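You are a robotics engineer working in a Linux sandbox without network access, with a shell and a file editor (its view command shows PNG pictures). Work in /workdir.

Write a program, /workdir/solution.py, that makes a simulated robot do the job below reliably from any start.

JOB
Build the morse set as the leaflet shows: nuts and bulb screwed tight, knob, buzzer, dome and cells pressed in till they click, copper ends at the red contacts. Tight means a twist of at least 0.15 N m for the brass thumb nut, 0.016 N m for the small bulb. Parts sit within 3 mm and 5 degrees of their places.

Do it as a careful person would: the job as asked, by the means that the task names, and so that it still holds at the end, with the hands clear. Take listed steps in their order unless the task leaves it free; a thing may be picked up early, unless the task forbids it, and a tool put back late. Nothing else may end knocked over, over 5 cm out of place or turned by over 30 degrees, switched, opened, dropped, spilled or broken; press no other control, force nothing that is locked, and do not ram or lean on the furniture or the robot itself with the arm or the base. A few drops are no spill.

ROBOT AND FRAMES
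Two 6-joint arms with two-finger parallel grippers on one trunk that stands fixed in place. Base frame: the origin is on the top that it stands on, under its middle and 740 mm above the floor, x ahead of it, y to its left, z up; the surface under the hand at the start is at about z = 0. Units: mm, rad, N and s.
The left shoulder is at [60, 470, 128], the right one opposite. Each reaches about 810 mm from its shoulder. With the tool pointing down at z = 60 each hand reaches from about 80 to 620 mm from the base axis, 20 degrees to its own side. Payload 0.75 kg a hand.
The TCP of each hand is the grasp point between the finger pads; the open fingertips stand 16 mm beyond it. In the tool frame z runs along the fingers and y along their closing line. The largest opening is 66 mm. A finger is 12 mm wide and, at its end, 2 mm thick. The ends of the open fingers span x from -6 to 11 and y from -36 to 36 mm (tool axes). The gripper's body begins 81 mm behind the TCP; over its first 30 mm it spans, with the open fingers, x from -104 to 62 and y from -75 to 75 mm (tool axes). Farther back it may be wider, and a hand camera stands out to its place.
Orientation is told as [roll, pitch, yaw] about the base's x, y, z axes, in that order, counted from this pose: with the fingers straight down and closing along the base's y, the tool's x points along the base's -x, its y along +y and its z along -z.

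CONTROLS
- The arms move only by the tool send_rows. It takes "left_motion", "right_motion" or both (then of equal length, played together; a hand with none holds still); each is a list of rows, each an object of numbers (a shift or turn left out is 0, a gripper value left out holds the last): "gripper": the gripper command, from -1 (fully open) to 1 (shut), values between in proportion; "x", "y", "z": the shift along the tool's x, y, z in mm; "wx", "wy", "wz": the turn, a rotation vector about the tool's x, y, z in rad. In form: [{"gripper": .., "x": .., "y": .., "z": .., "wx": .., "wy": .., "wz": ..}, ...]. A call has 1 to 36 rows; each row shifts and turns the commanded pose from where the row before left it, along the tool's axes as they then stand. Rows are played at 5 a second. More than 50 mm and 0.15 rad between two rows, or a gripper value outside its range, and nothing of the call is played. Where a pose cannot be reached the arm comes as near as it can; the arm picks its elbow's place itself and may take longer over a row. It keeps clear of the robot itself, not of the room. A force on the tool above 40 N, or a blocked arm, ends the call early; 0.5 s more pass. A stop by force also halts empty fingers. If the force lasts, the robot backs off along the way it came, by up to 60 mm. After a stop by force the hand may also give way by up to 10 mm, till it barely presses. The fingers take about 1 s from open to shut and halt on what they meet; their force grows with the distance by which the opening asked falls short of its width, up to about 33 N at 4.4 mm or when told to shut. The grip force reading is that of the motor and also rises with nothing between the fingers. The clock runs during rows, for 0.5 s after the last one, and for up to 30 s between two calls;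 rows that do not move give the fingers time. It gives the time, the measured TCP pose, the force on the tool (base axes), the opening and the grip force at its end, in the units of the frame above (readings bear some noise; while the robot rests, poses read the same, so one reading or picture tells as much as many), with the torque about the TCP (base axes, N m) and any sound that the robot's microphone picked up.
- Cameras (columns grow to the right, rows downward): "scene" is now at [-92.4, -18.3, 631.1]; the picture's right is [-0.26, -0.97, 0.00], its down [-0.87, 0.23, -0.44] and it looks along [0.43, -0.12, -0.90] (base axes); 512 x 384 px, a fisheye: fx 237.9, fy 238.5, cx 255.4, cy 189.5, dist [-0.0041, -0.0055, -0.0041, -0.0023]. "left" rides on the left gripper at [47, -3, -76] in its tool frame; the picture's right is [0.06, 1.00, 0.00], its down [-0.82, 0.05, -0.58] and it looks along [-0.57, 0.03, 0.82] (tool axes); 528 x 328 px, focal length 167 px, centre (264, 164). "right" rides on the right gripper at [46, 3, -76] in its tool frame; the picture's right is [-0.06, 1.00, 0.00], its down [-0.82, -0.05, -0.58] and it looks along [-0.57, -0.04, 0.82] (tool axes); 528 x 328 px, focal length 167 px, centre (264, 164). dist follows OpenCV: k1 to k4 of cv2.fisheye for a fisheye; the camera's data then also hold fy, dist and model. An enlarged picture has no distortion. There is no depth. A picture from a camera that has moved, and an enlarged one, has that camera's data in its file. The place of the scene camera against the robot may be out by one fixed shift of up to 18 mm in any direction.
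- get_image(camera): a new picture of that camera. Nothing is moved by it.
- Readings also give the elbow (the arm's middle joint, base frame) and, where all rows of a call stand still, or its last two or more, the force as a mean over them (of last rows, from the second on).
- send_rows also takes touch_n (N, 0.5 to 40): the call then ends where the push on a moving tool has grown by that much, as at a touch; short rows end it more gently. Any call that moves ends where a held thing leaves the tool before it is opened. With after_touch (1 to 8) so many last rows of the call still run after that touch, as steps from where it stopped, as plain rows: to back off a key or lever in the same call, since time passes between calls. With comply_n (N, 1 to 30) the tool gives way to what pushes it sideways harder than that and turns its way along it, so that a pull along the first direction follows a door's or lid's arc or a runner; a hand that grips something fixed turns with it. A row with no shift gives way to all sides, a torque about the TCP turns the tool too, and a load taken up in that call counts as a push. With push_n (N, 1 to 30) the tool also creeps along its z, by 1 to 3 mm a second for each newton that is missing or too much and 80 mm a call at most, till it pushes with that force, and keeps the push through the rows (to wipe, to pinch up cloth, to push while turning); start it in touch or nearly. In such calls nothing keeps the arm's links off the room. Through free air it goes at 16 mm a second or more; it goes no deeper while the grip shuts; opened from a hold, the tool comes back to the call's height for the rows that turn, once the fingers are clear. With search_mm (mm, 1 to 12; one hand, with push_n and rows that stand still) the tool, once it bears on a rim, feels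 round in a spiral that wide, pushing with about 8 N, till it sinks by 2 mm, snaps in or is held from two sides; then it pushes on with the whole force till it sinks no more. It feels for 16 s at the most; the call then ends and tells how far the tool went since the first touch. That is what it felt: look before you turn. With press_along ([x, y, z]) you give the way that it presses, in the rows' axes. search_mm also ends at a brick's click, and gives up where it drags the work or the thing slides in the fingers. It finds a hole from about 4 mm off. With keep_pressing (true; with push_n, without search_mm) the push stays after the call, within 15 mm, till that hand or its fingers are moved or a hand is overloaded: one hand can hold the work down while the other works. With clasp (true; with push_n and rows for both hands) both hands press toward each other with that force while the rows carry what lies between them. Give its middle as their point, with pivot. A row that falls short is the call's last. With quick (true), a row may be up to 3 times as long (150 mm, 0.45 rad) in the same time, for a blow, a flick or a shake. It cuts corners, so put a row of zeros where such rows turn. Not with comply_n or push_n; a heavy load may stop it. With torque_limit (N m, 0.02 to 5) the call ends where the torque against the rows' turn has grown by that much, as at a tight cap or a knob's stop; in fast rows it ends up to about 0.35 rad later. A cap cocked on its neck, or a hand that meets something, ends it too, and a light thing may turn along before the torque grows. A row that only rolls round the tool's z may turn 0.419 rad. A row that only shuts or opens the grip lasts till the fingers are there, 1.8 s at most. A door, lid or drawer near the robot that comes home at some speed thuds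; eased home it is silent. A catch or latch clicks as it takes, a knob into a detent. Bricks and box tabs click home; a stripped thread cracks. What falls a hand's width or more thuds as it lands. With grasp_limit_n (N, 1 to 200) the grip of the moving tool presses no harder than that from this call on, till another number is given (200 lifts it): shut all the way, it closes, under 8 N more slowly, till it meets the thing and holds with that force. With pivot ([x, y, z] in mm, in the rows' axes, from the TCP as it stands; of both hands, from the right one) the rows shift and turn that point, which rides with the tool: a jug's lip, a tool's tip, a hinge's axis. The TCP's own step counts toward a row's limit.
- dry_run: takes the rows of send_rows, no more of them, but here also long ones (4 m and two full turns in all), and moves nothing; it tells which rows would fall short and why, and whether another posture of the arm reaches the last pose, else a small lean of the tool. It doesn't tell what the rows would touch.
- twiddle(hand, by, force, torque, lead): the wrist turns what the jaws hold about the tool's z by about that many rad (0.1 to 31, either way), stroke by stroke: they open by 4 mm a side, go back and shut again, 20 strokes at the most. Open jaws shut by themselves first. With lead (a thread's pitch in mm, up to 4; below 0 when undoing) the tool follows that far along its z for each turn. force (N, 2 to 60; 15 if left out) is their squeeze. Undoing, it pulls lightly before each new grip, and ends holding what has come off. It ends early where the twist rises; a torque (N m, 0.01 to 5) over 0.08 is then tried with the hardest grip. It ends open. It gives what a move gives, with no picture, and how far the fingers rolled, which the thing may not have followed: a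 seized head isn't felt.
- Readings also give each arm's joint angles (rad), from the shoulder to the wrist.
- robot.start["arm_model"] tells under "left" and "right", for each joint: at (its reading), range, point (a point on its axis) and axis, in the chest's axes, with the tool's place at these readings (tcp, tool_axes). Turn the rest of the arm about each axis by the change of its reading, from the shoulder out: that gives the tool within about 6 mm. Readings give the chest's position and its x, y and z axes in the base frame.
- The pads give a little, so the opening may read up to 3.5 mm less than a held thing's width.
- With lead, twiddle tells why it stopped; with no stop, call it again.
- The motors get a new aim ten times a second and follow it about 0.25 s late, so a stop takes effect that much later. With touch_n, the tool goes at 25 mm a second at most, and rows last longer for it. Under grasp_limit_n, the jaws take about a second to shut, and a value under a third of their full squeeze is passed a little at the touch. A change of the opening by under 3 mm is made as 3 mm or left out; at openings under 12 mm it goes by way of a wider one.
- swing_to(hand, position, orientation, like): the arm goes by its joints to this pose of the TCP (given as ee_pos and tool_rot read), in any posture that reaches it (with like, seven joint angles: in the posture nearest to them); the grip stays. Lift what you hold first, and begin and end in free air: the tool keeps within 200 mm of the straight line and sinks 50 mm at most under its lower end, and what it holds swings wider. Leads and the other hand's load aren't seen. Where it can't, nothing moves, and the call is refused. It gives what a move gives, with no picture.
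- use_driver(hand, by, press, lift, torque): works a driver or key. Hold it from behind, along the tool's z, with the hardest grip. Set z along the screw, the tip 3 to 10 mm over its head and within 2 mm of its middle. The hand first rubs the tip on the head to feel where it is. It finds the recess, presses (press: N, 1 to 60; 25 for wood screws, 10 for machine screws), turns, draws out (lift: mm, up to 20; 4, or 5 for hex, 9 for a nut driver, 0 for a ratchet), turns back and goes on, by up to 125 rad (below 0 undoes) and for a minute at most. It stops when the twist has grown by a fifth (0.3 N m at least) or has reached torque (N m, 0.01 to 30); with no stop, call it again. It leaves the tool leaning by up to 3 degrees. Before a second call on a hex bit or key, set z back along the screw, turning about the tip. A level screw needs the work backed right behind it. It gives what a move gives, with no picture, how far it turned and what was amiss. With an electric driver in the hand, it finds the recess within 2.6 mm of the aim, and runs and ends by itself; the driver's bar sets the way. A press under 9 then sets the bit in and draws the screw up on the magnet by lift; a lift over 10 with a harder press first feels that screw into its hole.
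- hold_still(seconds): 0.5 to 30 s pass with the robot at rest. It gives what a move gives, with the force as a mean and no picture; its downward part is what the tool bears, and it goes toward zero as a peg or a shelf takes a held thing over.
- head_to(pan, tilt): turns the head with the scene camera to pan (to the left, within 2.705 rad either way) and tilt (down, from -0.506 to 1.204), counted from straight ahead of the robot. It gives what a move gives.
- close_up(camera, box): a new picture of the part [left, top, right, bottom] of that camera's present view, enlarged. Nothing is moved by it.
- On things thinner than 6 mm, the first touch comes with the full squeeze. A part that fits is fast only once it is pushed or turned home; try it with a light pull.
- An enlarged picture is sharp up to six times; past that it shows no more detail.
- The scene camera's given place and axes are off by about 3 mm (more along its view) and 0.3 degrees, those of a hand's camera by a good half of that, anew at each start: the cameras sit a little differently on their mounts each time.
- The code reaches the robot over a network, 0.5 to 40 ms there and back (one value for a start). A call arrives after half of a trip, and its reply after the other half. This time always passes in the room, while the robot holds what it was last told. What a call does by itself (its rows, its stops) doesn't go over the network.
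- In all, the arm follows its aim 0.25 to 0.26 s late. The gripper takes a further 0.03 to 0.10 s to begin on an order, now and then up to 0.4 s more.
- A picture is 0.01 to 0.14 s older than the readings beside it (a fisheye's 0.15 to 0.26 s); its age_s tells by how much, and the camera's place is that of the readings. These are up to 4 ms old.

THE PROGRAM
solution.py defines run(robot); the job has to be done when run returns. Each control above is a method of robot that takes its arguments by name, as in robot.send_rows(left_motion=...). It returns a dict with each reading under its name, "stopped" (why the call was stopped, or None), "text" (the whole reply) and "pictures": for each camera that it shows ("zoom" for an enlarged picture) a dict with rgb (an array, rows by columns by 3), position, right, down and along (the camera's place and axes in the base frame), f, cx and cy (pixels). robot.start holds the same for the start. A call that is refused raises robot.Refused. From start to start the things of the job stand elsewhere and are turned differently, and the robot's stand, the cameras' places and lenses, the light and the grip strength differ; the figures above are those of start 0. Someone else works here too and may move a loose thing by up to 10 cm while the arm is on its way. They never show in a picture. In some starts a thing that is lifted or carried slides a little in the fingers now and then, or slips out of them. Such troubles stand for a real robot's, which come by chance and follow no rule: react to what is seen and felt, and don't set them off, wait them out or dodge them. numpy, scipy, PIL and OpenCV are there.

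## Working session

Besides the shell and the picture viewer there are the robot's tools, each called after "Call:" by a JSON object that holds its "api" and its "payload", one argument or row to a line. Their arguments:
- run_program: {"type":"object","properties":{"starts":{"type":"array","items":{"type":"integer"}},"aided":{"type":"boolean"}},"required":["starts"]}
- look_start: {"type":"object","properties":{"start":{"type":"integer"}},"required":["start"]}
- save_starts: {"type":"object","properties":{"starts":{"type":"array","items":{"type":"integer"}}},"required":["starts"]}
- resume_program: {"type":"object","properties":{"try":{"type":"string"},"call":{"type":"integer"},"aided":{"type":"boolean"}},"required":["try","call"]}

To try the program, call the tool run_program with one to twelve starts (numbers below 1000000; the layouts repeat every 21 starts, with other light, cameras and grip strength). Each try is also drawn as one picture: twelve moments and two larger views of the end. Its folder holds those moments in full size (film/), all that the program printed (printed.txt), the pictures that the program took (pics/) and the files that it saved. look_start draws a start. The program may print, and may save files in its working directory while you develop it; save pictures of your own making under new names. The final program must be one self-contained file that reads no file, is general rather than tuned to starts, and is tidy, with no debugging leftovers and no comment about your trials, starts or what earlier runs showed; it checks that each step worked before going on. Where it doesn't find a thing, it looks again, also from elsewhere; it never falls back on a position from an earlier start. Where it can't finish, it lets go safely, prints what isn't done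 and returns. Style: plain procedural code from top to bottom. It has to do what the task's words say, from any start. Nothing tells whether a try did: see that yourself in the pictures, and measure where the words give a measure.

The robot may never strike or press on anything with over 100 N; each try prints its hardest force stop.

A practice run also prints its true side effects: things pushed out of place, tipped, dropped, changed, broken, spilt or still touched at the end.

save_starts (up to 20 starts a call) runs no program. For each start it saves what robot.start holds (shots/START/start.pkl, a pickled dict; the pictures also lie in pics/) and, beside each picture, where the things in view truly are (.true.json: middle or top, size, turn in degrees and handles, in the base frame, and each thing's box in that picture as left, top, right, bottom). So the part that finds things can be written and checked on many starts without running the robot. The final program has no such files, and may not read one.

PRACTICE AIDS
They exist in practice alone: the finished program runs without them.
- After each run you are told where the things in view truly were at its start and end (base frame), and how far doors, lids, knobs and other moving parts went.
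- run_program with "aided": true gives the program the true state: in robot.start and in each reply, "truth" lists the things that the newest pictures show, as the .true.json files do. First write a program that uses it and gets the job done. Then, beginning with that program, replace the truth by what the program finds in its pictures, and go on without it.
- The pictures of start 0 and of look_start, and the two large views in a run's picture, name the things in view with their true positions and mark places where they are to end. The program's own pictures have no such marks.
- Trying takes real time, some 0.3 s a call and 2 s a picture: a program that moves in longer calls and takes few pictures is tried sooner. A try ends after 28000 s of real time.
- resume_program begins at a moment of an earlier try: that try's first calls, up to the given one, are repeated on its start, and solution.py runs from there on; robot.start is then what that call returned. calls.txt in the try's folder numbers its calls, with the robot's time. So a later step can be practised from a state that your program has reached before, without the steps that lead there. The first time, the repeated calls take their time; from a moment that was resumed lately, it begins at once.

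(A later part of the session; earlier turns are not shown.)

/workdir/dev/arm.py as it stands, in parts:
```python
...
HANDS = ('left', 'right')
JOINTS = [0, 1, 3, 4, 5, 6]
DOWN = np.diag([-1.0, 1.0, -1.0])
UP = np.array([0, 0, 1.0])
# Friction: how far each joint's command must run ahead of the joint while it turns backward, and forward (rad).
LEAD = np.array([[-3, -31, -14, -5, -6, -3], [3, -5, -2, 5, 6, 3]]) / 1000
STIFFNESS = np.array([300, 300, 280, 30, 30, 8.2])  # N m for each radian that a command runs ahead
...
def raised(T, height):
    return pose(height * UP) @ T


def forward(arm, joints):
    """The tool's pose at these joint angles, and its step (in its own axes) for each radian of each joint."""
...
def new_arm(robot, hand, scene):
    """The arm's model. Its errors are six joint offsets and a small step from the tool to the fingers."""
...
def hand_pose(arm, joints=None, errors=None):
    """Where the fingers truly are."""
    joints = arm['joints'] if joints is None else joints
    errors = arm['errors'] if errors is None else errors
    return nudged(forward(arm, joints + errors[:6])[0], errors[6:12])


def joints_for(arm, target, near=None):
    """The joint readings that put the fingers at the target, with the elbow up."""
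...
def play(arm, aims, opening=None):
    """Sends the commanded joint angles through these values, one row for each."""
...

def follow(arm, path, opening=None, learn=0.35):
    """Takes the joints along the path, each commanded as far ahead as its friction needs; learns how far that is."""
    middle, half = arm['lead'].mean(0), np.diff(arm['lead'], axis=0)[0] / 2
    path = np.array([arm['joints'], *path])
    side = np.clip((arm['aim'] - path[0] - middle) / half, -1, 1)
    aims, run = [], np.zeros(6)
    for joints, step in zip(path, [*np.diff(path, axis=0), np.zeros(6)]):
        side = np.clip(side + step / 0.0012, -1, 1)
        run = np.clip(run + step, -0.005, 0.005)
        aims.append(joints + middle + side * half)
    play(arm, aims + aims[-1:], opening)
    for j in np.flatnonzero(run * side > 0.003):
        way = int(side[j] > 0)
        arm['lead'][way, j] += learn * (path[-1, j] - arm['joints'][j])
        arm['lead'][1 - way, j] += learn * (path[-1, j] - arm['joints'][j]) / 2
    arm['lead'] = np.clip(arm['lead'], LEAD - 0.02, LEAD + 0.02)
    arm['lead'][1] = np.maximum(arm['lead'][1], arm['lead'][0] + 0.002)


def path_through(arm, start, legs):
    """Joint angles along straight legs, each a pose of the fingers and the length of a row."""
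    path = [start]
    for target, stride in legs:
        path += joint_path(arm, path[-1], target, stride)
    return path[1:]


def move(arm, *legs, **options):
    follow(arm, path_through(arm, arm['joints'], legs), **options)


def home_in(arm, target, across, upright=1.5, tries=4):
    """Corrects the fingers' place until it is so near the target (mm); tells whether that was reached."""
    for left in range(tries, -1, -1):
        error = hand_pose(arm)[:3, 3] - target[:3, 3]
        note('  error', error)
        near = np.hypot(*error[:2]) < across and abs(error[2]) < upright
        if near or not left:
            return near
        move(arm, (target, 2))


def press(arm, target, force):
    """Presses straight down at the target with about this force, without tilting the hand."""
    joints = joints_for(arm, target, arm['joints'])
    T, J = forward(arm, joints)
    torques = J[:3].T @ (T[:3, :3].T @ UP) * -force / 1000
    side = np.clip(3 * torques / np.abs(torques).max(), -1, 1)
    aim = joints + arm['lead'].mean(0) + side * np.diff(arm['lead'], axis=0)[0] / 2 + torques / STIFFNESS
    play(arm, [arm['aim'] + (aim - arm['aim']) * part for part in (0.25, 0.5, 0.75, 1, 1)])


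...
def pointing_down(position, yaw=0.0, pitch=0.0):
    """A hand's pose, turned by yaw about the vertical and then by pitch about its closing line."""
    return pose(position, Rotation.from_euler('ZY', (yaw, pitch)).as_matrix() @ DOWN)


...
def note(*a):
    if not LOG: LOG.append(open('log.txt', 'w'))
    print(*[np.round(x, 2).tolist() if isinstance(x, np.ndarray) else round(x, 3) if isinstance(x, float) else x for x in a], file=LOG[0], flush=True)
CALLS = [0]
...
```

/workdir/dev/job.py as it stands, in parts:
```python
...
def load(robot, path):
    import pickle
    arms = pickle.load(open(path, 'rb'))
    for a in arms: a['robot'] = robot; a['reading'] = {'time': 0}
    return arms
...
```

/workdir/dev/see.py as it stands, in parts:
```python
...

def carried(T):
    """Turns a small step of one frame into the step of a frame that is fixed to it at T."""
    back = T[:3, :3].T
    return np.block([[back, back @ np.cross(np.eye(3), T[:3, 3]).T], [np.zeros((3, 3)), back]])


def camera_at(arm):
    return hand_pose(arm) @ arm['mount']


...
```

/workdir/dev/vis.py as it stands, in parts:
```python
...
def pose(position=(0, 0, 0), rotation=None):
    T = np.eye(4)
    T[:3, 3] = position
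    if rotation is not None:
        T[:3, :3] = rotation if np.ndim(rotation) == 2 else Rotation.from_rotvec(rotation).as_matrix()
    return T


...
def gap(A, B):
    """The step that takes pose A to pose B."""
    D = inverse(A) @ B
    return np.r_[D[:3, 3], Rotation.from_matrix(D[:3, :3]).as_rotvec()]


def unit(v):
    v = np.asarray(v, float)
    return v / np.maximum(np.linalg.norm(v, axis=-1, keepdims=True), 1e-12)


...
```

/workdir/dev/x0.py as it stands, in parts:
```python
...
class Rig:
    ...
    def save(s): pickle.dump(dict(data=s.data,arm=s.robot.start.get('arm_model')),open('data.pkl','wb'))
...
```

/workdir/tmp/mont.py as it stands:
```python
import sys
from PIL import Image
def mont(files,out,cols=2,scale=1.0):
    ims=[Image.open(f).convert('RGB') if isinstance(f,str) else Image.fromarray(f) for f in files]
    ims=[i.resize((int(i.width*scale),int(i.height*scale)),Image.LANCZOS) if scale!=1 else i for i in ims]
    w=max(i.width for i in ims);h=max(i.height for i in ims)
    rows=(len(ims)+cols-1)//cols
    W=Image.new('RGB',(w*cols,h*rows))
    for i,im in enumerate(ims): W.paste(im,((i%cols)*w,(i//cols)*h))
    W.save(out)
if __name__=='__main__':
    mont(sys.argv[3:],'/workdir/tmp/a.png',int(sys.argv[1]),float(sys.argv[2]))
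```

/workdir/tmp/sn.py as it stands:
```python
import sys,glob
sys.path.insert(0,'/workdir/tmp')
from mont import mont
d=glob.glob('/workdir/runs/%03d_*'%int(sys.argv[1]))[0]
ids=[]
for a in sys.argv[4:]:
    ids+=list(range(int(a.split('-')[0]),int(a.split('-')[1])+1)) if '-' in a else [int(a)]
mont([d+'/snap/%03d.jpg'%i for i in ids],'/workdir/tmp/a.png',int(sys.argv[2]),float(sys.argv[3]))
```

```bash
cd /workdir; grep -v "snap\|errors" runs/027_start1/log.txt | cut -c1-170 | sed -n '12,200p'; wc -l runs/027_start1/calls.txt; tail -3 runs/027_start1/calls.txt | cut -c1-200
```

```text
scene cell 0.761 [216.84, -268.0, 17.21] -2.262
scene dome 0.759 [139.61, -341.21, 2.9] 1.118
scene nut 0.596 [104.4, 190.91, 4.07] -0.709
scene nut 0.582 [150.29, 191.26, 4.08] 0.532
STEP spacer call 11 time 4.4 7.3
PLAN spacer left direct [0.12, -89.61]
   #15 l send_rows 22  t 21.2 [179.5, 27.5, 91.5] w 66.0 F [-4.0, 12.0, -2.3]
mount [-3.86, -1.26, 1.93, 0.0, 0.0, 0.0] [np.float64(0.97), np.float64(0.54), np.float64(0.97), np.float64(0.5), np.float64(0.97)]
board 0.886 [4.45, -2.33, 3.68, -1.74, -1.11, 1.34] sd [0.09, 0.12, 0.16, 0.22, 0.15, 0.05]
   #20 l send_rows 19  t 25.9 [196.72, 16.31, 81.58] w 66.0 F [-3.2, 11.2, -0.2]
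board 0.882 [0.8, 0.04, 0.1, -0.03, -0.32, 0.02] sd [0.08, 0.13, 0.25, 0.28, 0.15, 0.06]
   #23 l send_rows 27  t 31.9 [218.07, 26.05, 81.7] w 66.0 F [3.9, -14.2, -0.6]
board 0.939 [0.45, -0.83, -0.19, -0.19, 0.15, 0.01] sd [0.1, 0.12, 0.3, 0.24, 0.2, 0.07]
   #26 l send_rows 34  t 39.4 [204.59, -35.29, 74.59] w 66.0 F [-4.6, 16.3, -1.8]
board 0.929 [0.25, 0.33, 0.02, 0.07, -0.21, 0.08] sd [0.06, 0.08, 0.16, 0.18, 0.11, 0.04]
   #29 l send_rows 36  t 47.2 [237.62, 190.47, 80.63] w 66.0 F [5.1, -9.5, -2.1]
spacer 0.95 [3.89, 1.06, 0.16, 0.01, -0.0, 0.08] sd [0.12, 0.09, 0.38, 0.3, 0.27, 0.14]
   #31 l send_rows 12  t 50.1 [237.62, 193.21, 44.53] w 44.0 F [0.9, -0.9, 5.0]
spacer 0.958 [-0.12, -0.16, -0.49, 0.0, 0.01, -0.13] sd [0.08, 0.07, 0.19, 0.3, 0.22, 0.08]
   #33 l send_rows 14  t 53.5 [239.33, 193.28, 22.82] w 44.0 F [0.3, -1.4, 2.9]
  error [1.01, -0.23, 1.29]
   #34 l send_rows 3  t 54.6 [239.0, 193.58, 21.52] w 44.0 F [2.2, -1.5, 4.3]
  error [0.69, 0.06, -0.01]
   #35 l send_rows 2  t 55.5 [238.81, 193.89, 21.52] w 44.0 F [2.9, -4.5, -3.5]
   #36 l send_rows 3 {'grasp_limit_n': 200} t 57.0 [238.71, 193.99, 21.62] w 20.8 F [1.4, -2.4, 0.8]
   #37 l send_rows 20  t 61.5 [239.35, 194.2, 78.69] w 20.8 F [0.5, -0.6, -7.8]
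   #39 l send_rows 29  t 67.9 [131.93, 47.91, 66.8] w 20.8 F [0.4, -1.1, 4.1]
board 0.933 [0.58, -0.49, 0.0, -0.1, 0.02, -0.15] sd [0.06, 0.09, 0.2, 0.12, 0.13, 0.05]
spacer 0.929 [-0.39, 0.05, 0.1, 0.0, -0.11, 0.07] sd [0.05, 0.06, 0.13, 0.29, 0.18, 0.07]
spacer 0.927 [-0.4, 0.05, 0.13, 0.0, -0.13, 0.08] sd [0.05, 0.08, 0.14, 0.38, 0.21, 0.08]
  held [4.33, 0.05, 18.9] [-0.06, -0.27, 0.02]
  off seat [-0.73, 0.93, 29.57, 0.16, -0.25, 0.23]
   #42 l send_rows 5  t 69.6 [130.35, 48.15, 57.33] w 20.8 F [1.4, -1.0, 3.2]
board 0.966 [1.09, -0.13, 0.24, -0.01, -0.07, 0.01] sd [0.05, 0.1, 0.2, 0.12, 0.13, 0.05]
spacer 0.94 [0.02, 0.0, 0.03, -0.0, -0.05, 0.01] sd [0.05, 0.06, 0.12, 0.29, 0.18, 0.07]
  held [4.31, 0.05, 18.88] [-0.05, -0.32, 0.01]
  off seat [-1.33, -0.78, 20.42, -0.3, 0.24, -0.06]
  error [-0.7, 1.26, -3.8]
   #45 l send_rows 5  t 71.2 [129.8, 46.8, 60.98] w 20.8 F [0.6, 1.5, -6.0]
  error [-1.33, 0.69, -0.2]
   #46 l send_rows 4  t 72.6 [130.78, 46.61, 60.67] w 20.8 F [2.1, -12.5, -1.1]
  error [-0.35, 0.5, -0.51]
   #47 l send_rows 3  t 73.7 [130.96, 46.3, 60.18] w 20.8 F [2.1, -13.2, -1.8]
  error [-0.17, 0.2, -1.0]
   #48 l send_rows 7  t 75.6 [132.78, 45.94, 55.87] w 20.8 F [1.1, -4.5, 14.4]
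  short 5.195
   #49 l send_rows 6  t 77.3 [130.41, 46.37, 62.7] w 20.8 F [0.2, 0.3, -7.9]
board 0.975 [-0.78, -0.06, 0.19, -0.0, 0.05, -0.04] sd [0.05, 0.1, 0.2, 0.12, 0.13, 0.05]
spacer 0.909 [-0.01, 0.01, -0.02, -0.0, 0.15, 0.0] sd [0.05, 0.06, 0.13, 0.29, 0.18, 0.07]
spacer 0.912 [-0.01, 0.01, 0.01, 0.0, 0.22, 0.01] sd [0.05, 0.08, 0.14, 0.38, 0.21, 0.07]
  held [4.32, 0.07, 18.89] [-0.05, -0.17, 0.01]
  off seat [1.41, -0.68, 25.56, 0.09, 0.22, 0.02]
   #52 l send_rows 4  t 78.8 [129.95, 47.07, 60.23] w 20.8 F [2.3, -13.2, -1.8]
board 0.97 [-0.54, -0.09, -0.06, -0.1, -0.04, 0.03] sd [0.05, 0.09, 0.17, 0.11, 0.12, 0.05]
spacer 0.912 [0.01, -0.0, -0.01, 0.02, 0.02, -0.01] sd [0.05, 0.06, 0.13, 0.29, 0.18, 0.07]
  held [4.31, 0.06, 18.9] [-0.07, -0.15, 0.03]
  off seat [1.03, -1.24, 23.37, 0.04, 0.16, -0.09]
  error [-1.22, -1.08, -0.84]
   #55 l send_rows 3  t 80.1 [131.06, 48.04, 59.8] w 20.8 F [2.3, -14.6, -1.9]
  error [-0.02, 0.33, -1.27]
   #56 l send_rows 7  t 82.0 [131.74, 47.8, 50.51] w 20.8 F [0.2, -1.6, 4.2]
  short -0.065
   #57 l send_rows 9  t 84.3 [130.79, 47.52, 37.06] w 20.8 F [0.4, -1.9, 3.7]
  short 0.186
board 0.897 [0.36, -0.2, -0.07, -0.03, -0.06, -0.06] sd [0.04, 0.09, 0.17, 0.08, 0.11, 0.05]
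spacer 0.913 [-0.02, 0.03, 0.02, 0.01, 0.03, 0.03] sd [0.05, 0.06, 0.14, 0.29, 0.21, 0.08]
spacer 0.913 [-0.02, 0.03, 0.03, 0.02, 0.03, 0.03] sd [0.05, 0.08, 0.17, 0.38, 0.25, 0.08]
  held [4.33, 0.09, 18.88] [-0.08, -0.12, -0.0]
  off seat [0.28, -0.07, 0.21, 0.09, 0.1, -0.12]
   #60 l send_rows 2  t 85.4 [130.58, 47.78, 36.86] w 20.8 F [-0.4, -3.6, -0.9]
   #61 l send_rows 3  t 86.7 [130.78, 47.66, 36.97] w 43.8 F [-0.9, 1.1, -1.8]
   #62 l send_rows 15  t 90.2 [130.96, 47.74, 60.74] w 43.8 F [0.5, -0.8, -6.9]
board 0.944 [0.26, 0.38, 0.08, 0.01, 0.0, 0.07] sd [0.05, 0.09, 0.18, 0.1, 0.11, 0.05]
spacer 0.97 [-0.11, -0.38, -1.1, 0.02, -0.43, -0.23] sd [0.07, 0.22, 0.21, 1.12, 0.32, 0.08]
  fitted [-0.11, -0.38, -1.1, 0.02, -0.43, -0.23]
STEP strip call 64 time 90.2 7.3
PLAN strip left direct [0.09, -89.37]
   #68 l send_rows 32  t 97.5 [162.28, 267.48, 81.15] w 65.8 F [2.2, -7.1, -2.2]
strip 0.958 [3.73, 1.4, -0.06, 0.0, 0.04, 0.16] sd [0.34, 0.1, 0.73, 0.3, 0.26, 0.13]
   #70 l send_rows 12  t 100.5 [164.21, 267.78, 47.16] w 39.8 F [-0.2, -2.2, 4.3]
strip 0.966 [-0.85, -0.3, 0.14, -0.0, 0.0, -0.18] sd [0.23, 0.07, 0.42, 0.3, 0.21, 0.09]
   #72 l send_rows 15  t 104.0 [163.98, 268.68, 23.25] w 39.8 F [1.0, -1.3, 4.4]
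  error [0.46, 0.0, -0.19]
   #73 l send_rows 2  t 104.9 [164.08, 268.39, 23.24] w 39.8 F [-0.2, -1.7, -3.4]
   #74 l send_rows 3 {'grasp_limit_n': 200} t 106.6 [164.16, 268.29, 23.33] w 18.9 F [0.5, -0.8, -0.8]
   #75 l send_rows 21  t 111.4 [164.36, 269.28, 75.72] w 18.9 F [-0.1, -0.8, -7.5]
   #77 l send_rows 30  t 117.9 [130.82, -8.75, 55.68] w 18.9 F [0.2, -2.2, 3.9]
board 0.941 [0.08, 0.03, 0.22, -0.04, 0.0, 0.06] sd [0.07, 0.11, 0.13, 0.1, 0.12, 0.09]
strip 0.768 [0.01, 0.06, -0.36, -0.01, 0.75, 0.12] sd [0.23, 0.05, 0.25, 0.3, 0.21, 0.07]
strip 0.972 [-0.01, -0.1, -2.43, 0.0, -0.03, 0.23] sd [0.16, 0.05, 0.27, 0.39, 0.19, 0.06]
  held [-1.94, -0.08, 11.24] [-0.35, -0.06, -0.28]
  off seat [0.17, -1.4, 14.22, -0.14, 0.07, 0.1]
   #80 l send_rows 4  t 119.5 [131.38, -8.84, 51.84] w 18.9 F [-0.4, -0.7, 3.9]
board 0.939 [-0.14, -0.01, 0.15, -0.06, 0.02, -0.01] sd [0.07, 0.1, 0.12, 0.1, 0.12, 0.09]
strip 0.978 [-0.0, 0.0, -0.05, -0.01, 0.07, -0.01] sd [0.14, 0.05, 0.2, 0.3, 0.17, 0.06]
  held [-1.94, -0.08, 11.29] [-0.33, 0.01, -0.27]
  off seat [0.15, -0.91, 10.26, -0.16, 0.35, 0.09]
  error [-0.88, -0.23, -1.92]
   #83 l send_rows 4  t 121.0 [132.24, -9.01, 51.52] w 18.9 F [1.1, -8.2, -0.7]
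  error [-0.06, 0.37, -2.14]
   #84 l send_rows 4  t 122.4 [131.82, -8.88, 50.69] w 18.9 F [2.7, -14.1, -1.3]
  error [-0.48, 0.49, -2.98]
   #85 l send_rows 4  t 123.7 [132.01, -8.58, 50.39] w 18.9 F [-0.5, 0.0, -4.2]
  error [-0.29, 0.8, -3.27]
   #86 l send_rows 4  t 125.0 [131.93, -9.09, 51.69] w 18.9 F [0.6, 2.0, -6.9]
  error [-0.37, 0.28, -1.98]
   #87 l send_rows 4  t 126.3 [132.51, -9.9, 51.7] w 18.9 F [0.6, -7.4, -4.1]
  error [0.21, -0.53, -1.96]
   #88 l send_rows 4  t 127.6 [131.81, -6.76, 50.1] w 18.9 F [1.3, -17.1, -1.9]
  error [-0.49, 2.61, -3.57]
   #89 l send_rows 6  t 129.3 [132.54, -6.96, 44.73] w 18.9 F [-0.9, 5.8, 7.9]
  short 1.563
   #90 l send_rows 5  t 130.8 [131.7, -9.55, 42.28] w 18.9 F [-1.2, 11.3, 1.3]
  short 0.817
board 0.942 [-0.02, -0.17, 0.06, -0.08, 0.03, -0.03] sd [0.06, 0.1, 0.11, 0.09, 0.12, 0.09]
strip 0.772 [0.33, 0.17, 0.07, -0.02, 0.22, -0.28] sd [0.19, 0.07, 0.25, 0.3, 0.32, 0.09]
strip 0.894 [0.43, 0.18, -1.49, -0.02, 2.29, -0.26] sd [0.21, 0.06, 0.28, 0.39, 0.19, 0.07]
  held [-2.36, 0.1, 12.78] [-0.31, 2.3, -0.03]
  off seat [1.17, -0.27, -0.7, -0.07, 1.94, 0.02]
   #93 l send_rows 2  t 132.0 [131.34, -9.84, 42.24] w 18.9 F [-0.7, -2.8, -1.9]
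   #94 l send_rows 3  t 133.5 [131.04, -9.84, 42.23] w 39.9 F [0.7, -3.2, -0.6]
   #95 l send_rows 15  t 137.0 [131.46, -9.47, 65.92] w 39.9 F [-0.2, 0.7, -6.7]
board 0.925 [-0.09, 0.22, 0.15, -0.06, -0.01, 0.09] sd [0.06, 0.1, 0.12, 0.09, 0.11, 0.08]
strip 0.958 [0.4, -0.78, -3.46, -0.16, 0.01, 0.11] sd [1.29, 0.09, 0.91, 1.43, 0.71, 0.14]
  fitted [0.4, -0.78, -3.46, -0.16, 0.01, 0.11]
97 runs/027_start1/calls.txt
95 137.0 s send_rows
96 137.0 s get_image
97 137.0 s close_up
```

```bash
cd /workdir; grep "snap" runs/027_start1/log.txt | tr -s ' ' | tr '\n' ';' | cut -c1-900; python tmp/sn.py 27 2 0.9 25 26 29 36
```

```text
 snap 1 scene; snap 2 scene; snap 3 scene; snap 4 mount; snap 5 board; snap 6 board; snap 7 board; snap 8 board; snap 9 spacer; snap 10 spacer; snap 11 board; snap 12 spacer; snap 13 spacer; snap 14 board; snap 15 spacer; snap 16 board; snap 17 spacer; snap 18 spacer; snap 19 board; snap 20 spacer; snap 21 board; snap 22 spacer; snap 23 spacer; snap 24 board; snap 25 spacer; snap 26 strip; snap 27 strip; snap 28 board; snap 29 strip; snap 30 strip; snap 31 board; snap 32 strip; snap 33 board; snap 34 strip; snap 35 strip; snap 36 board; snap 37 strip;
```

View /workdir/tmp/a.png

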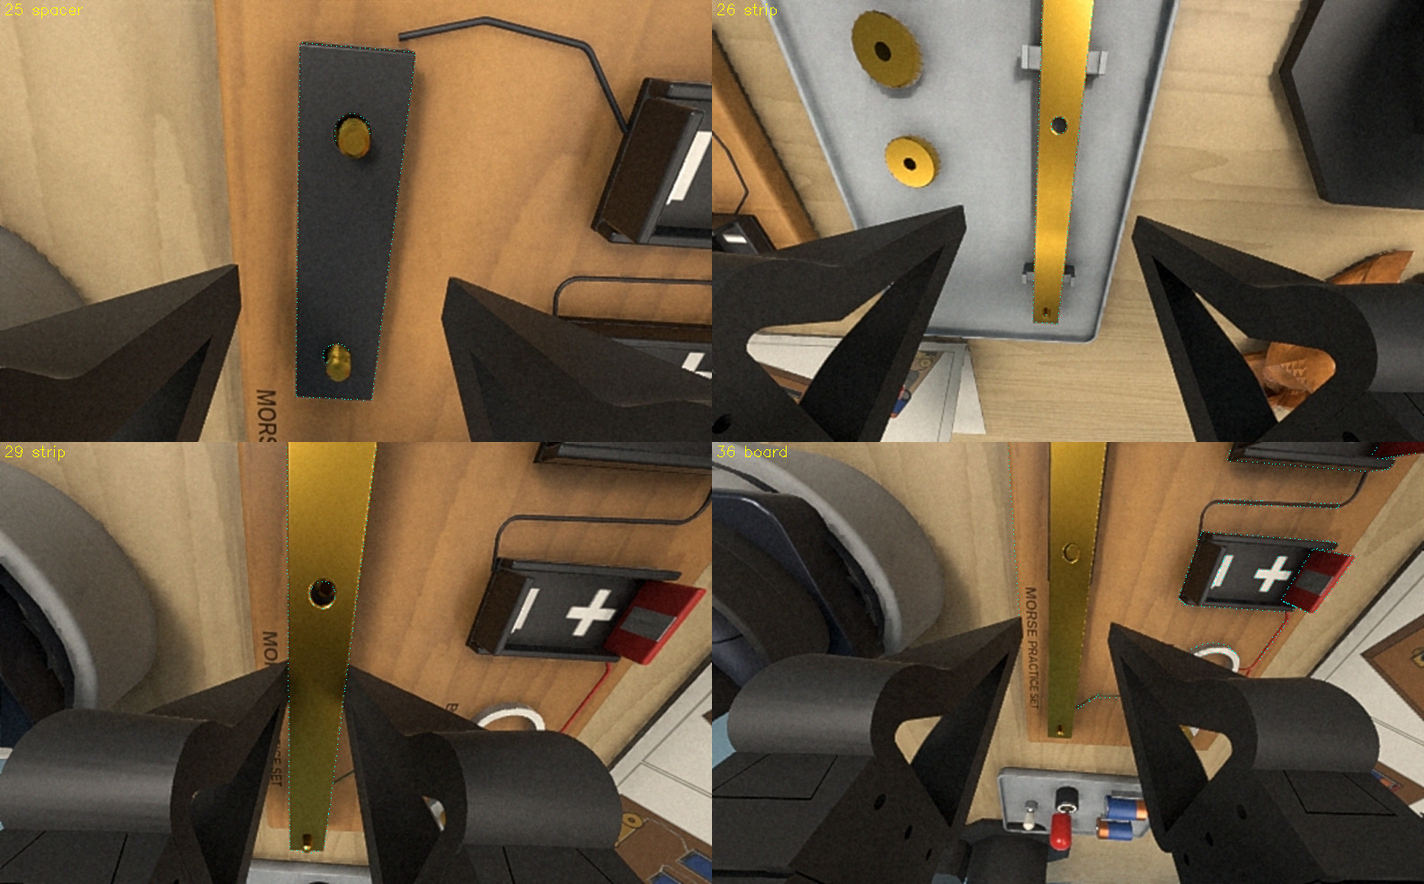

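```bash
cd /workdir; python - <<'EOF'
import cv2,numpy as np
d='runs/027_start1/snap/'
ims=[cv2.imread(d+'%03d.jpg'%i)[0:480,290:450] for i in (27,29,30,35,37)]
cv2.imwrite('tmp/a.png',cv2.resize(np.hstack(ims),None,fx=2,fy=2,interpolation=cv2.INTER_CUBIC))
EOF
ls runs/027_start1/pics | tail -12
```

```text
098_left.json
098_left.png
099_zoom.json
099_zoom.png
109_left.json
109_left.png
110_zoom.json
110_zoom.png
115_left.json
115_left.png
116_zoom.json
116_zoom.png
```

View /workdir/tmp/a.png

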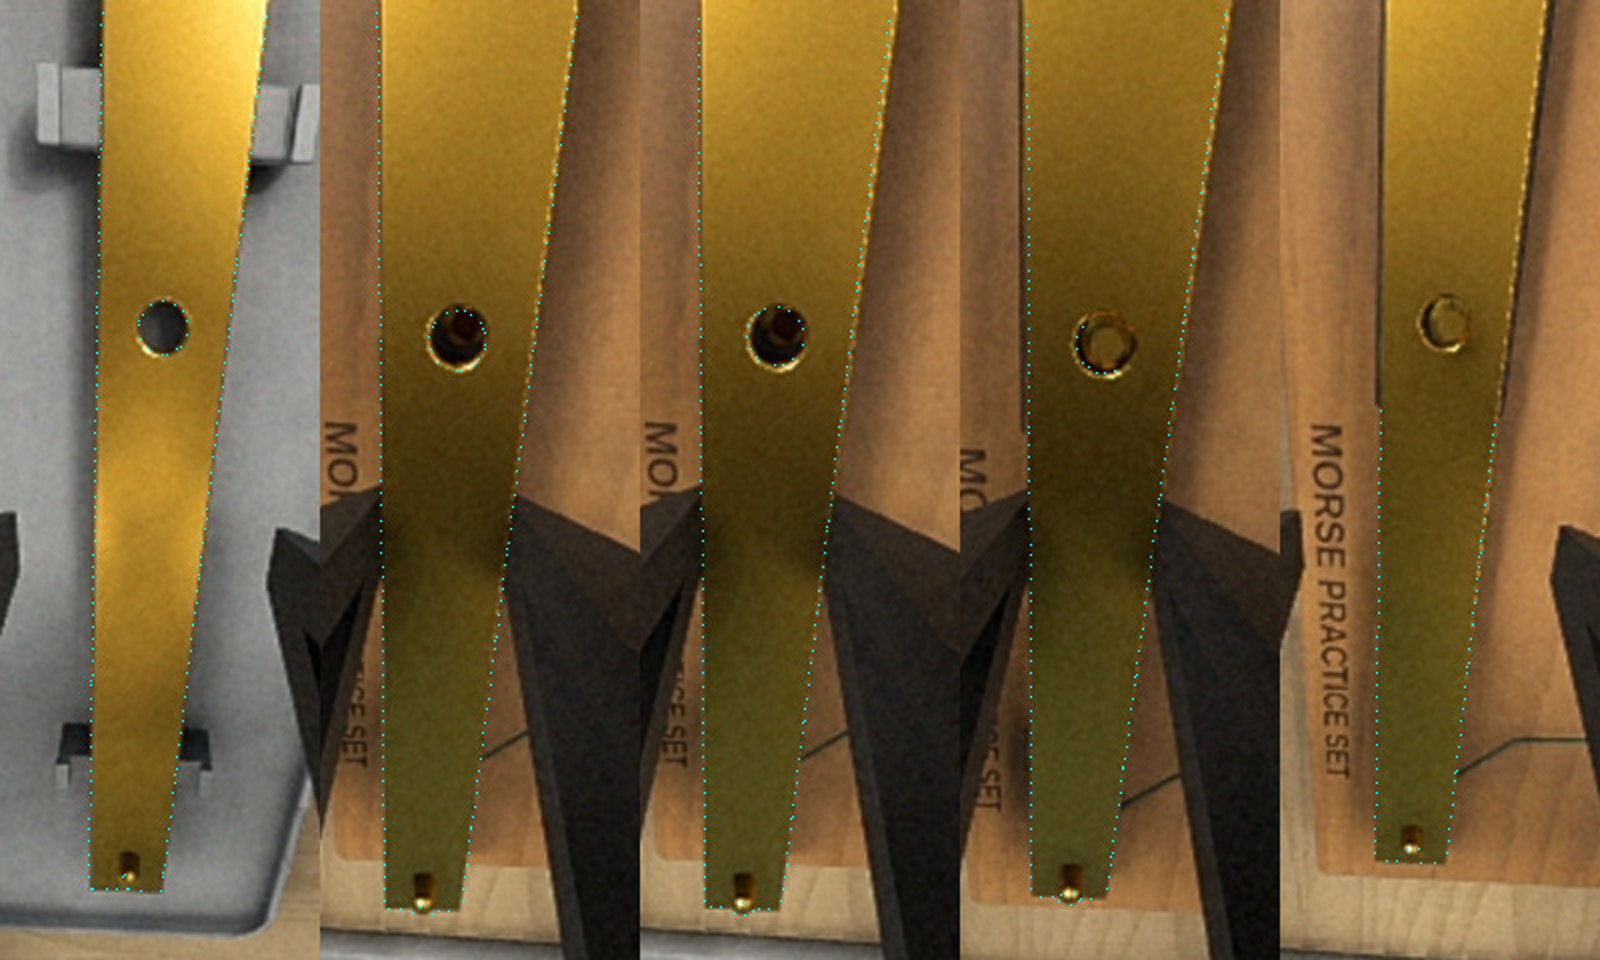

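```bash
cd /workdir; cat > solution.py <<'EOF'
import sys; sys.path.insert(0,'/workdir/dev')
from job import *
def run(robot):
    scene={}
    rng=np.random.default_rng(0); D=[]
    for hand,at,yaw in (('left',(130,20,110),-1.5),('right',(210,-80,110),0)):
        a=new_arm(robot,hand,scene)
        move(a,(pointing_down(at,yaw),35)); q0=a['joints'].copy()
        W=np.array([8,22,18,12,16,11])/1000
        for k in range(120):
            before=a['joints'].copy(); aim0=a['aim'].copy()
            sign=np.where(rng.random(6)<.5-np.clip((before-q0)/.05,-.45,.45),1,-1)
            aim=before+LEAD.mean(0)+sign*W*rng.uniform(.25,1.15,6)
            n=(1,4)[k%2]
            play(a,[aim0+(aim-aim0)*(i+1)/n for i in range(n)])
            D.append([before,aim0,aim,a['joints'].copy()])
        move(a,(pointing_down((290,480 if hand=='left' else -480,230)),35))
    np.save('d.npy',D)
EOF
```

```text
(no output)
```

Call:
{"api": "run_program", "payload": {
  "starts": [1]
}}

```text
start 1: the program ran to its end; ended at 264 s after 246 calls; force stops 0; side effects: none; picture: runs/028_start1/film.png
truly, at the start (base frame, mm): morse board middle [183.0, -18.0, 20.0], turned -90.0 degrees; spacer block middle [233.0, 190.0, 10.0], turned 0.0 degrees; brass strip middle [165.0, 265.0, 21.0], turned 0.0 degrees; brass thumb nut middle [153.0, 189.0, 11.0], turned 90.0 degrees; brass thumb nut middle [107.0, 189.0, 11.0], turned 90.0 degrees; round cell middle [218.0, -271.0, 17.0], turned -92.0 degrees; round cell middle [215.0, -341.0, 17.0], turned 88.0 degrees; key knob middle [62.0, 189.0, 15.0], turned 90.0 degrees; buzzer middle [143.0, -263.0, 14.0], turned 88.0 degrees; lamp dome middle [140.0, -343.0, 23.0], turned 88.0 degrees; orange t-shirt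 middle [289.0, 547.0, 31.0], its own corners (two of the hem, then the upper outer ends) [[321.0, 558.0, 9.0], [295.0, 565.0, 1.0], [231.0, 633.0, 1.0], [316.0, 447.0, 2.0]], the middle of its top edge [245.0, 530.0, 2.0], 21% lying open; buzzer parts tray middle [167.0, -304.0, 7.0], turned -92.0 degrees; magnifying glass middle [630.0, 560.0, 9.0], turned -65.0 degrees; tape measure middle [650.0, -530.0, 33.0], turned -70.0 degrees; key parts tray middle [165.0, 225.0, 10.0], turned -90.0 degrees; morse set leaflet middle [415.0, -15.0, 133.0], turned -89.0 degrees
truly, at the end (base frame, mm): morse board middle [183.0, -18.0, 20.0], turned -90.0 degrees; spacer block middle [233.0, 190.0, 10.0], turned 0.0 degrees; brass strip middle [165.0, 265.0, 21.0], turned 0.0 degrees; brass thumb nut middle [153.0, 189.0, 11.0], turned 90.0 degrees; brass thumb nut middle [107.0, 189.0, 11.0], turned 90.0 degrees; round cell middle [218.0, -271.0, 17.0], turned -92.0 degrees; round cell middle [215.0, -341.0, 17.0], turned 88.0 degrees; key knob middle [62.0, 189.0, 15.0], turned 90.0 degrees; buzzer middle [143.0, -263.0, 14.0], turned 88.0 degrees; lamp dome middle [140.0, -343.0, 23.0], turned 88.0 degrees; orange t-shirt middle [289.0, 547.0, 31.0], its own corners (two of the hem, then the upper outer ends) [[321.0, 558.0, 9.0], [295.0, 565.0, 1.0], [231.0, 633.0, 1.0], [316.0, 447.0, 2.0]], the middle of its top edge [245.0, 530.0, 2.0], 21% lying open; buzzer parts tray middle [167.0, -304.0, 7.0], turned -92.0 degrees; key parts tray middle [165.0, 225.0, 10.0], turned -90.0 degrees; tape measure middle [650.0, -530.0, 33.0], turned -70.0 degrees; magnifying glass middle [630.0, 560.0, 9.0], turned -65.0 degrees; offcut bin middle [620.0, -680.0, 63.0], turned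 -90.0 degrees
```

```bash
cd /workdir; cat dev/plot.py; cat > tmp/p1.py <<'EOF'
import numpy as np,cv2,sys
D=np.load(sys.argv[1])*1000
def panel(x,y,c,title,R=45):
    im=np.full((380,260*1+0,3),255,np.uint8); im=np.full((330,330,3),255,np.uint8)
    x0=np.median(x).round(-1); f=lambda a,b:(int(165+(a-x0)*150/R*1.5),int(165-b*150/R*1.5))
    for g in range(-60,61,5):
        cv2.line(im,f(g,-99),f(g,99),(200,200,200) if g%10==0 else (238,238,238)); cv2.line(im,f(-99,g),f(99,g),(200,200,200) if g%10==0 else (238,238,238))
    cv2.line(im,f(0,-99),f(0,99),(0,0,0)); cv2.line(im,f(-99,0),f(99,0),(0,0,0))
    for a,b,k in zip(x,y,c): cv2.circle(im,f(a,b),2,[(0,0,255),(255,0,0)][k],-1)
    cv2.putText(im,title,(4,14),0,.5,(0,0,0)); return im
rows=[]
for h in (0,1):
    d=D[120*h:120*h+120]
    rows.append(np.hstack([panel(d[:,2,j]-d[:,0,j],d[:,3,j]-d[:,0,j],np.arange(120)%2,'j%d'%[1,2,4,5,6,7][j]) for j in range(6)]))
im=np.vstack(rows); cv2.imwrite('/workdir/tmp/a.png',np.vstack([im[:,:990],im[:,990:]]))
EOF
python tmp/p1.py runs/028_start1/d.npy
```

```text
import numpy as np,cv2
def plot(series,title='',w=520,h=330):
    im=np.full((h,w,3),255,np.uint8)
    X=np.concatenate([s[0] for s in series]);Y=np.concatenate([s[1] for s in series])
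    x0,x1,y0,y1=X.min(),X.max()+1e-9,Y.min(),Y.max()+1e-9
    for i,(x,y) in enumerate(series):
        p=np.column_stack([40+(np.array(x)-x0)/(x1-x0)*(w-50),h-20-(np.array(y)-y0)/(y1-y0)*(h-40)]).astype(int)
        c=[(200,0,0),(0,0,200),(0,150,0),(200,0,200),(0,150,150),(0,0,0)][i%6]
        cv2.polylines(im,[p],False,c)
        for q in p: cv2.circle(im,tuple(map(int,q)),1,c,-1)
    for t,a in ((f'{y1:.1f}',(0,25)),(f'{y0:.1f}',(0,h-22)),(f'{x0:.1f}',(40,h-5)),(f'{x1:.1f}',(w-50,h-5)),(title,(200,12))): cv2.putText(im,t,a,0,.4,(0,0,0))
    return im
```

View /workdir/tmp/a.png

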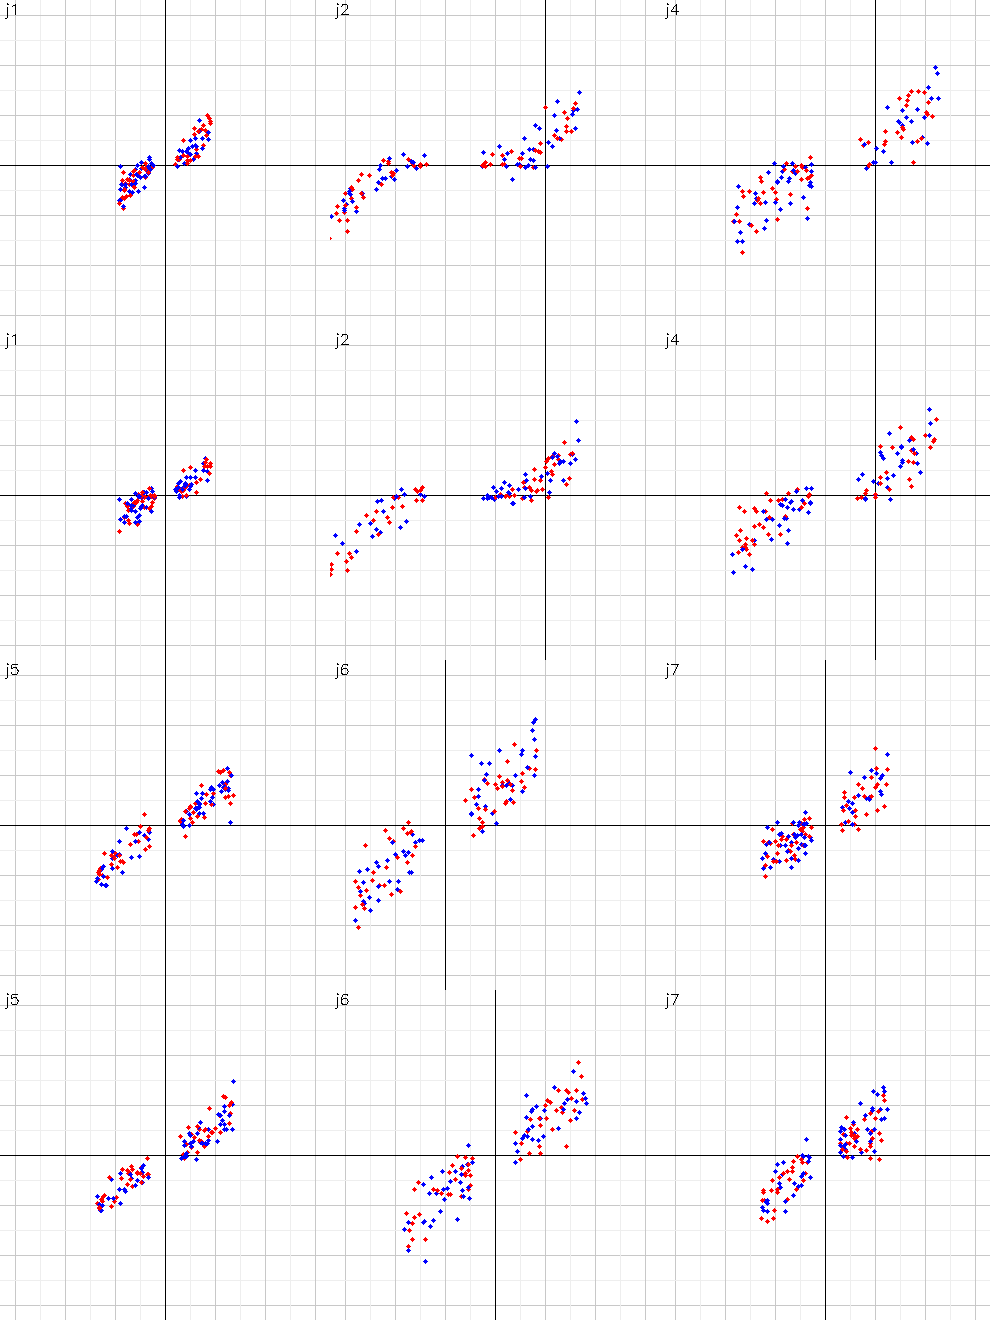

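```bash
cd /workdir; cat > tmp/p2.py <<'EOF'
import numpy as np,cv2,sys
sys.path.insert(0,'/workdir/dev')
from arm import LEAD
np.set_printoptions(precision=2,suppress=True,linewidth=200)
D=np.load('runs/028_start1/d.npy')*1000; L=LEAD*1000
ims=[]
for h in (0,1):
    d=D[120*h:120*h+120]
    u=d[:,2]-d[:,0]; s=np.sign(u-L.mean(0)); dq=d[:,3]-d[:,0]
    pred=u-np.clip(u,L[0],L[1]); r=dq-pred
    print('sd',r.std(0),'mean+',[r[s[:,j]>0,j].mean().round(1) for j in range(6)],'mean-',[r[s[:,j]<0,j].mean().round(1) for j in range(6)])
    print(np.corrcoef(r.T))
    for j in range(6):
        X=np.column_stack([np.ones(119),s[1:,j],pred[1:,j],r[:-1,j],s[:-1,j],dq[:-1,j],d[1:,0,j]-d[:,0,j].mean(),np.delete(dq[1:],j,1)])
        c=np.linalg.lstsq(X,r[1:,j],rcond=None)[0]; print(j,c,(r[1:,j]-X@c).std())
    row=[]
    for j in range(6):
        im=np.full((260,330,3),255,np.uint8); q=d[:,3,j]-d[:,3,j].mean()
        for a,b,k,p in zip(q,r[:,j],s[:,j],pred[:,j]):
            if abs(p)>2: cv2.circle(im,(int(165+a*6),int(130-b*10)),2,(0,0,255) if k>0 else (255,0,0),-1)
        cv2.rectangle(im,(0,0),(329,259),(0,0,0)); row.append(im)
    ims+= [np.hstack(row[:3]),np.hstack(row[3:])]
cv2.imwrite('tmp/a.png',np.vstack(ims))
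EOF
python tmp/p2.py
```

```text
sd [1.77 2.14 3.76 2.67 4.88 2.91] mean+ [np.float64(1.2), np.float64(0.1), np.float64(0.3), np.float64(1.3), np.float64(2.7), np.float64(1.0)] mean- [np.float64(0.1), np.float64(0.2), np.float64(0.4), np.float64(-2.2), np.float64(-3.4), np.float64(0.8)]
[[ 1.   -0.2   0.22 -0.14 -0.18  0.39]
 [-0.2   1.   -0.55  0.1   0.2  -0.09]
 [ 0.22 -0.55  1.   -0.05 -0.42  0.11]
 [-0.14  0.1  -0.05  1.    0.01 -0.21]
 [-0.18  0.2  -0.42  0.01  1.   -0.15]
 [ 0.39 -0.09  0.11 -0.21 -0.15  1.  ]]
0 [ 0.53  0.67 -0.05  0.23  0.16 -0.06 -0.04  0.02  0.02  0.02 -0.    0.04] 1.5823511875150875
1 [ 0.13  0.41 -0.09  0.07  0.14  0.02 -0.03 -0.1  -0.09  0.01 -0.01 -0.01] 1.8871094635153507
2 [ 0.54  2.22 -0.31  0.26 -0.15  0.05 -0.01  0.08 -0.09  0.02 -0.06 -0.  ] 3.2435385595756583
3 [-0.48  2.2  -0.11 -0.19  0.32  0.04 -0.   -0.09  0.05  0.02  0.01 -0.06] 1.8263931116829715
4 [-0.32  3.41 -0.04 -0.04 -0.49  0.15  0.02 -0.12  0.01 -0.19  0.02 -0.07] 3.245996216864355
5 [ 1.22  1.92 -0.34 -0.24 -0.06  0.09  0.04  0.21  0.05  0.05 -0.07 -0.  ] 2.4513851515056833
sd [1.58 2.34 3.32 2.71 4.54 3.04] mean+ [np.float64(0.5), np.float64(-0.7), np.float64(-0.2), np.float64(1.2), np.float64(2.5), np.float64(0.4)] mean- [np.float64(0.4), np.float64(-1.9), np.float64(1.5), np.float64(-2.6), np.float64(-3.4), np.float64(-0.8)]
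[[ 1.   -0.   -0.01 -0.26 -0.13  0.5 ]
 [-0.    1.   -0.41 -0.02  0.19 -0.15]
 [-0.01 -0.41  1.    0.08 -0.33  0.12]
 [-0.26 -0.02  0.08  1.   -0.03 -0.11]
 [-0.13  0.19 -0.33 -0.03  1.   -0.2 ]
 [ 0.5  -0.15  0.12 -0.11 -0.2   1.  ]]
0 [ 0.39  0.55 -0.22  0.18  0.13  0.02 -0.03  0.06  0.03 -0.01 -0.01  0.05] 1.3600285472980043
1 [-1.32  1.01 -0.1  -0.13 -0.44  0.19 -0.02  0.05 -0.05  0.02 -0.03 -0.01] 2.0722469116609226
2 [ 0.64  0.55 -0.22  0.02  0.8  -0.03  0.01  0.01 -0.07  0.06 -0.04  0.02] 2.8887176220012964
3 [-0.96  2.61 -0.14 -0.13  1.   -0.04  0.01 -0.05 -0.11 -0.02  0.02 -0.01] 1.6575902928786808
4 [-0.35  3.68 -0.15  0.11  1.05 -0.11  0.01 -0.    0.03 -0.2  -0.02 -0.02] 2.886712861973008
5 [-0.26  1.79 -0.19 -0.18 -0.38  0.18  0.03  0.09  0.04  0.09  0.03 -0.06] 2.644840619508174
```

```bash
cd /workdir; python - <<'EOF'
s=open('/workdir/dev/arm.py').read()
a=s.index("def home_in("); b=s.index("def press(")
s=s[:a]+'''def fine_step(arm, target, point):
    """The steps of the shoulder and the wrist that bring a point of the hand to its place at the target.

    Also gives how far each of them moves that point (mm)."""
    J = carried(pose(point)) @ forward(arm, arm['joints'] + arm['errors'][:6])[1]
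    way, step = gap(hand_pose(arm) @ pose(point), target @ pose(point)), np.zeros(6)
    step[FINE] = np.linalg.solve(J[[0, 1, 2, 5]][:, FINE], way[[0, 1, 2, 5]])
    return step, np.abs(step) * np.maximum(np.linalg.norm(J[:3], axis=0), 60)


def pulse(arm, step, rows=2):
    """Turns some joints by a step, while friction holds the others where they are."""
    rest, ahead = arm['joints'] + arm['lead'].mean(0), np.sign(step) * np.diff(arm['lead'], axis=0)[0] / 2
    play(arm, [rest + ahead + step * min(1, (k + 1) / (rows - 1)) for k in range(rows)] + [rest + step])


def home_in(arm, target, across, upright, point=(0, 0, 16), tries=6):
    """Corrects the hand until it is so near the target (mm); tells whether that was reached.

    A difference in height that is within its limit counts as left for the shoulder to make up."""
    for left in range(tries, -1, -1):
        step, size = fine_step(arm, target, point)
        note('  error', size[FINE] * np.sign(step[FINE]))
        step[size < (0, upright, 0, across, across, across)] = 0
        if not step.any() or not left:
            return not step.any()
        wanted = arm['joints'] + step
        pulse(arm, step)
        for j in np.flatnonzero(step):
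            learn_lead(arm, j, step[j], 0.4 * np.clip(wanted[j] - arm['joints'][j], -0.004, 0.004))


def hover_pose(arm, target, height):
    """The pose from which the shoulder alone lowers the hand by this height to the target."""
    joints = joints_for(arm, target)
    T, J = forward(arm, joints)
    joints[1] += height / (T[2, :3] @ J[:3, 1])
    return hand_pose(arm, joints)


def sink(arm, target):
    """Lowers the hand to the target's height by the shoulder alone, which keeps it from wandering."""
    step, size = fine_step(arm, target, (0, 0, 0))
    pulse(arm, step * np.eye(6)[1], int(size[1] / 2) + 2)


'''+s[b:]
a=s.index("    for j in np.flatnonzero(run * side > 0.003):"); b=s.index("def path_through(")
s=s[:a]+'''    for j in np.flatnonzero(run * side > 0.003):
        learn_lead(arm, j, side[j], learn * (path[-1, j] - arm['joints'][j]))


'''+s[b:]
s=s.replace('''def follow(arm, path''','''def learn_lead(arm, joint, direction, more):
    lead = arm['lead'][:, joint] + more * np.array((0.5, 1) if direction > 0 else (1, 0.5))
    lead = np.clip(lead, LEAD[:, joint] - 0.015, LEAD[:, joint] + 0.015)
    arm['lead'][:, joint] = lead[0], max(lead[1], lead[0] + 0.002)


def follow(arm, path''')
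s=s.replace("play(arm, aims + aims[-1:], opening)","play(arm, aims + [aims[-1], path[-1] + middle], opening)")
s=s.replace("LEAD = np.array([[-3, -31, -14, -5, -6, -3], [3, -5, -2, 5, 6, 3]]) / 1000","LEAD = np.array([[-3, -31, -14, -4, -4, -3], [3, -5, -2, 4, 4, 3]]) / 1000")
s=s.replace("JOINTS = [0, 1, 3, 4, 5, 6]\n","JOINTS = [0, 1, 3, 4, 5, 6]\nFINE = [1, 3, 4, 5]  # of those: the shoulder's lift and the wrist\n")
open('/workdir/dev/arm.py','w').write(s)
t=open('/workdir/dev/see.py').read()
a=t.index("def carried("); b=t.index("def camera_at(")
car=t[a:b]; open('/workdir/dev/see.py','w').write(t[:a]+t[b:])
v=open('/workdir/dev/vis.py').read()
v=v.replace("def unit(v):",car+"def unit(v):"); open('/workdir/dev/vis.py','w').write(v)
EOF
cat > solution.py <<'EOF'
import sys; sys.path.insert(0,'/workdir/dev')
from job import *
def run(robot):
    scene={}
    rng=np.random.default_rng(0)
    for hand,at,yaw in (('left',(130,20,90),-1.5),('right',(210,-40,90),0)):
        a=new_arm(robot,hand,scene); out=[]
        move(a,(pointing_down(np.add(at,(0,0,30)),yaw),35))
        for k in range(20):
            T=pointing_down(np.add(at,np.r_[rng.uniform(-25,25,2),0]),yaw)
            move(a,(raised(T,35),12),(hover_pose(a,T,6),5))
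            e0=fine_step(a,T,(0,0,16))[1]; c=CALLS[0]
            ok=home_in(a,T,.35,np.inf); c=CALLS[0]-c
            z=hand_pose(a)[2,3]-T[2,3]
            sink(a,T)
            st,size=fine_step(a,T,(0,0,16))
            out.append(np.r_[e0[3:],c,z,(size*np.sign(st))[FINE],np.degrees(gap(T,hand_pose(a))[3:5])])
        note('RES\n',np.array2string(np.array(out),precision=2,suppress_small=True,max_line_width=200)); note('RMS',np.sqrt((np.array(out)**2).mean(0)),a['lead']*1000)
        move(a,(pointing_down((290,480 if hand=='left' else -480,230)),35))
EOF
```

```text
(no output)
```

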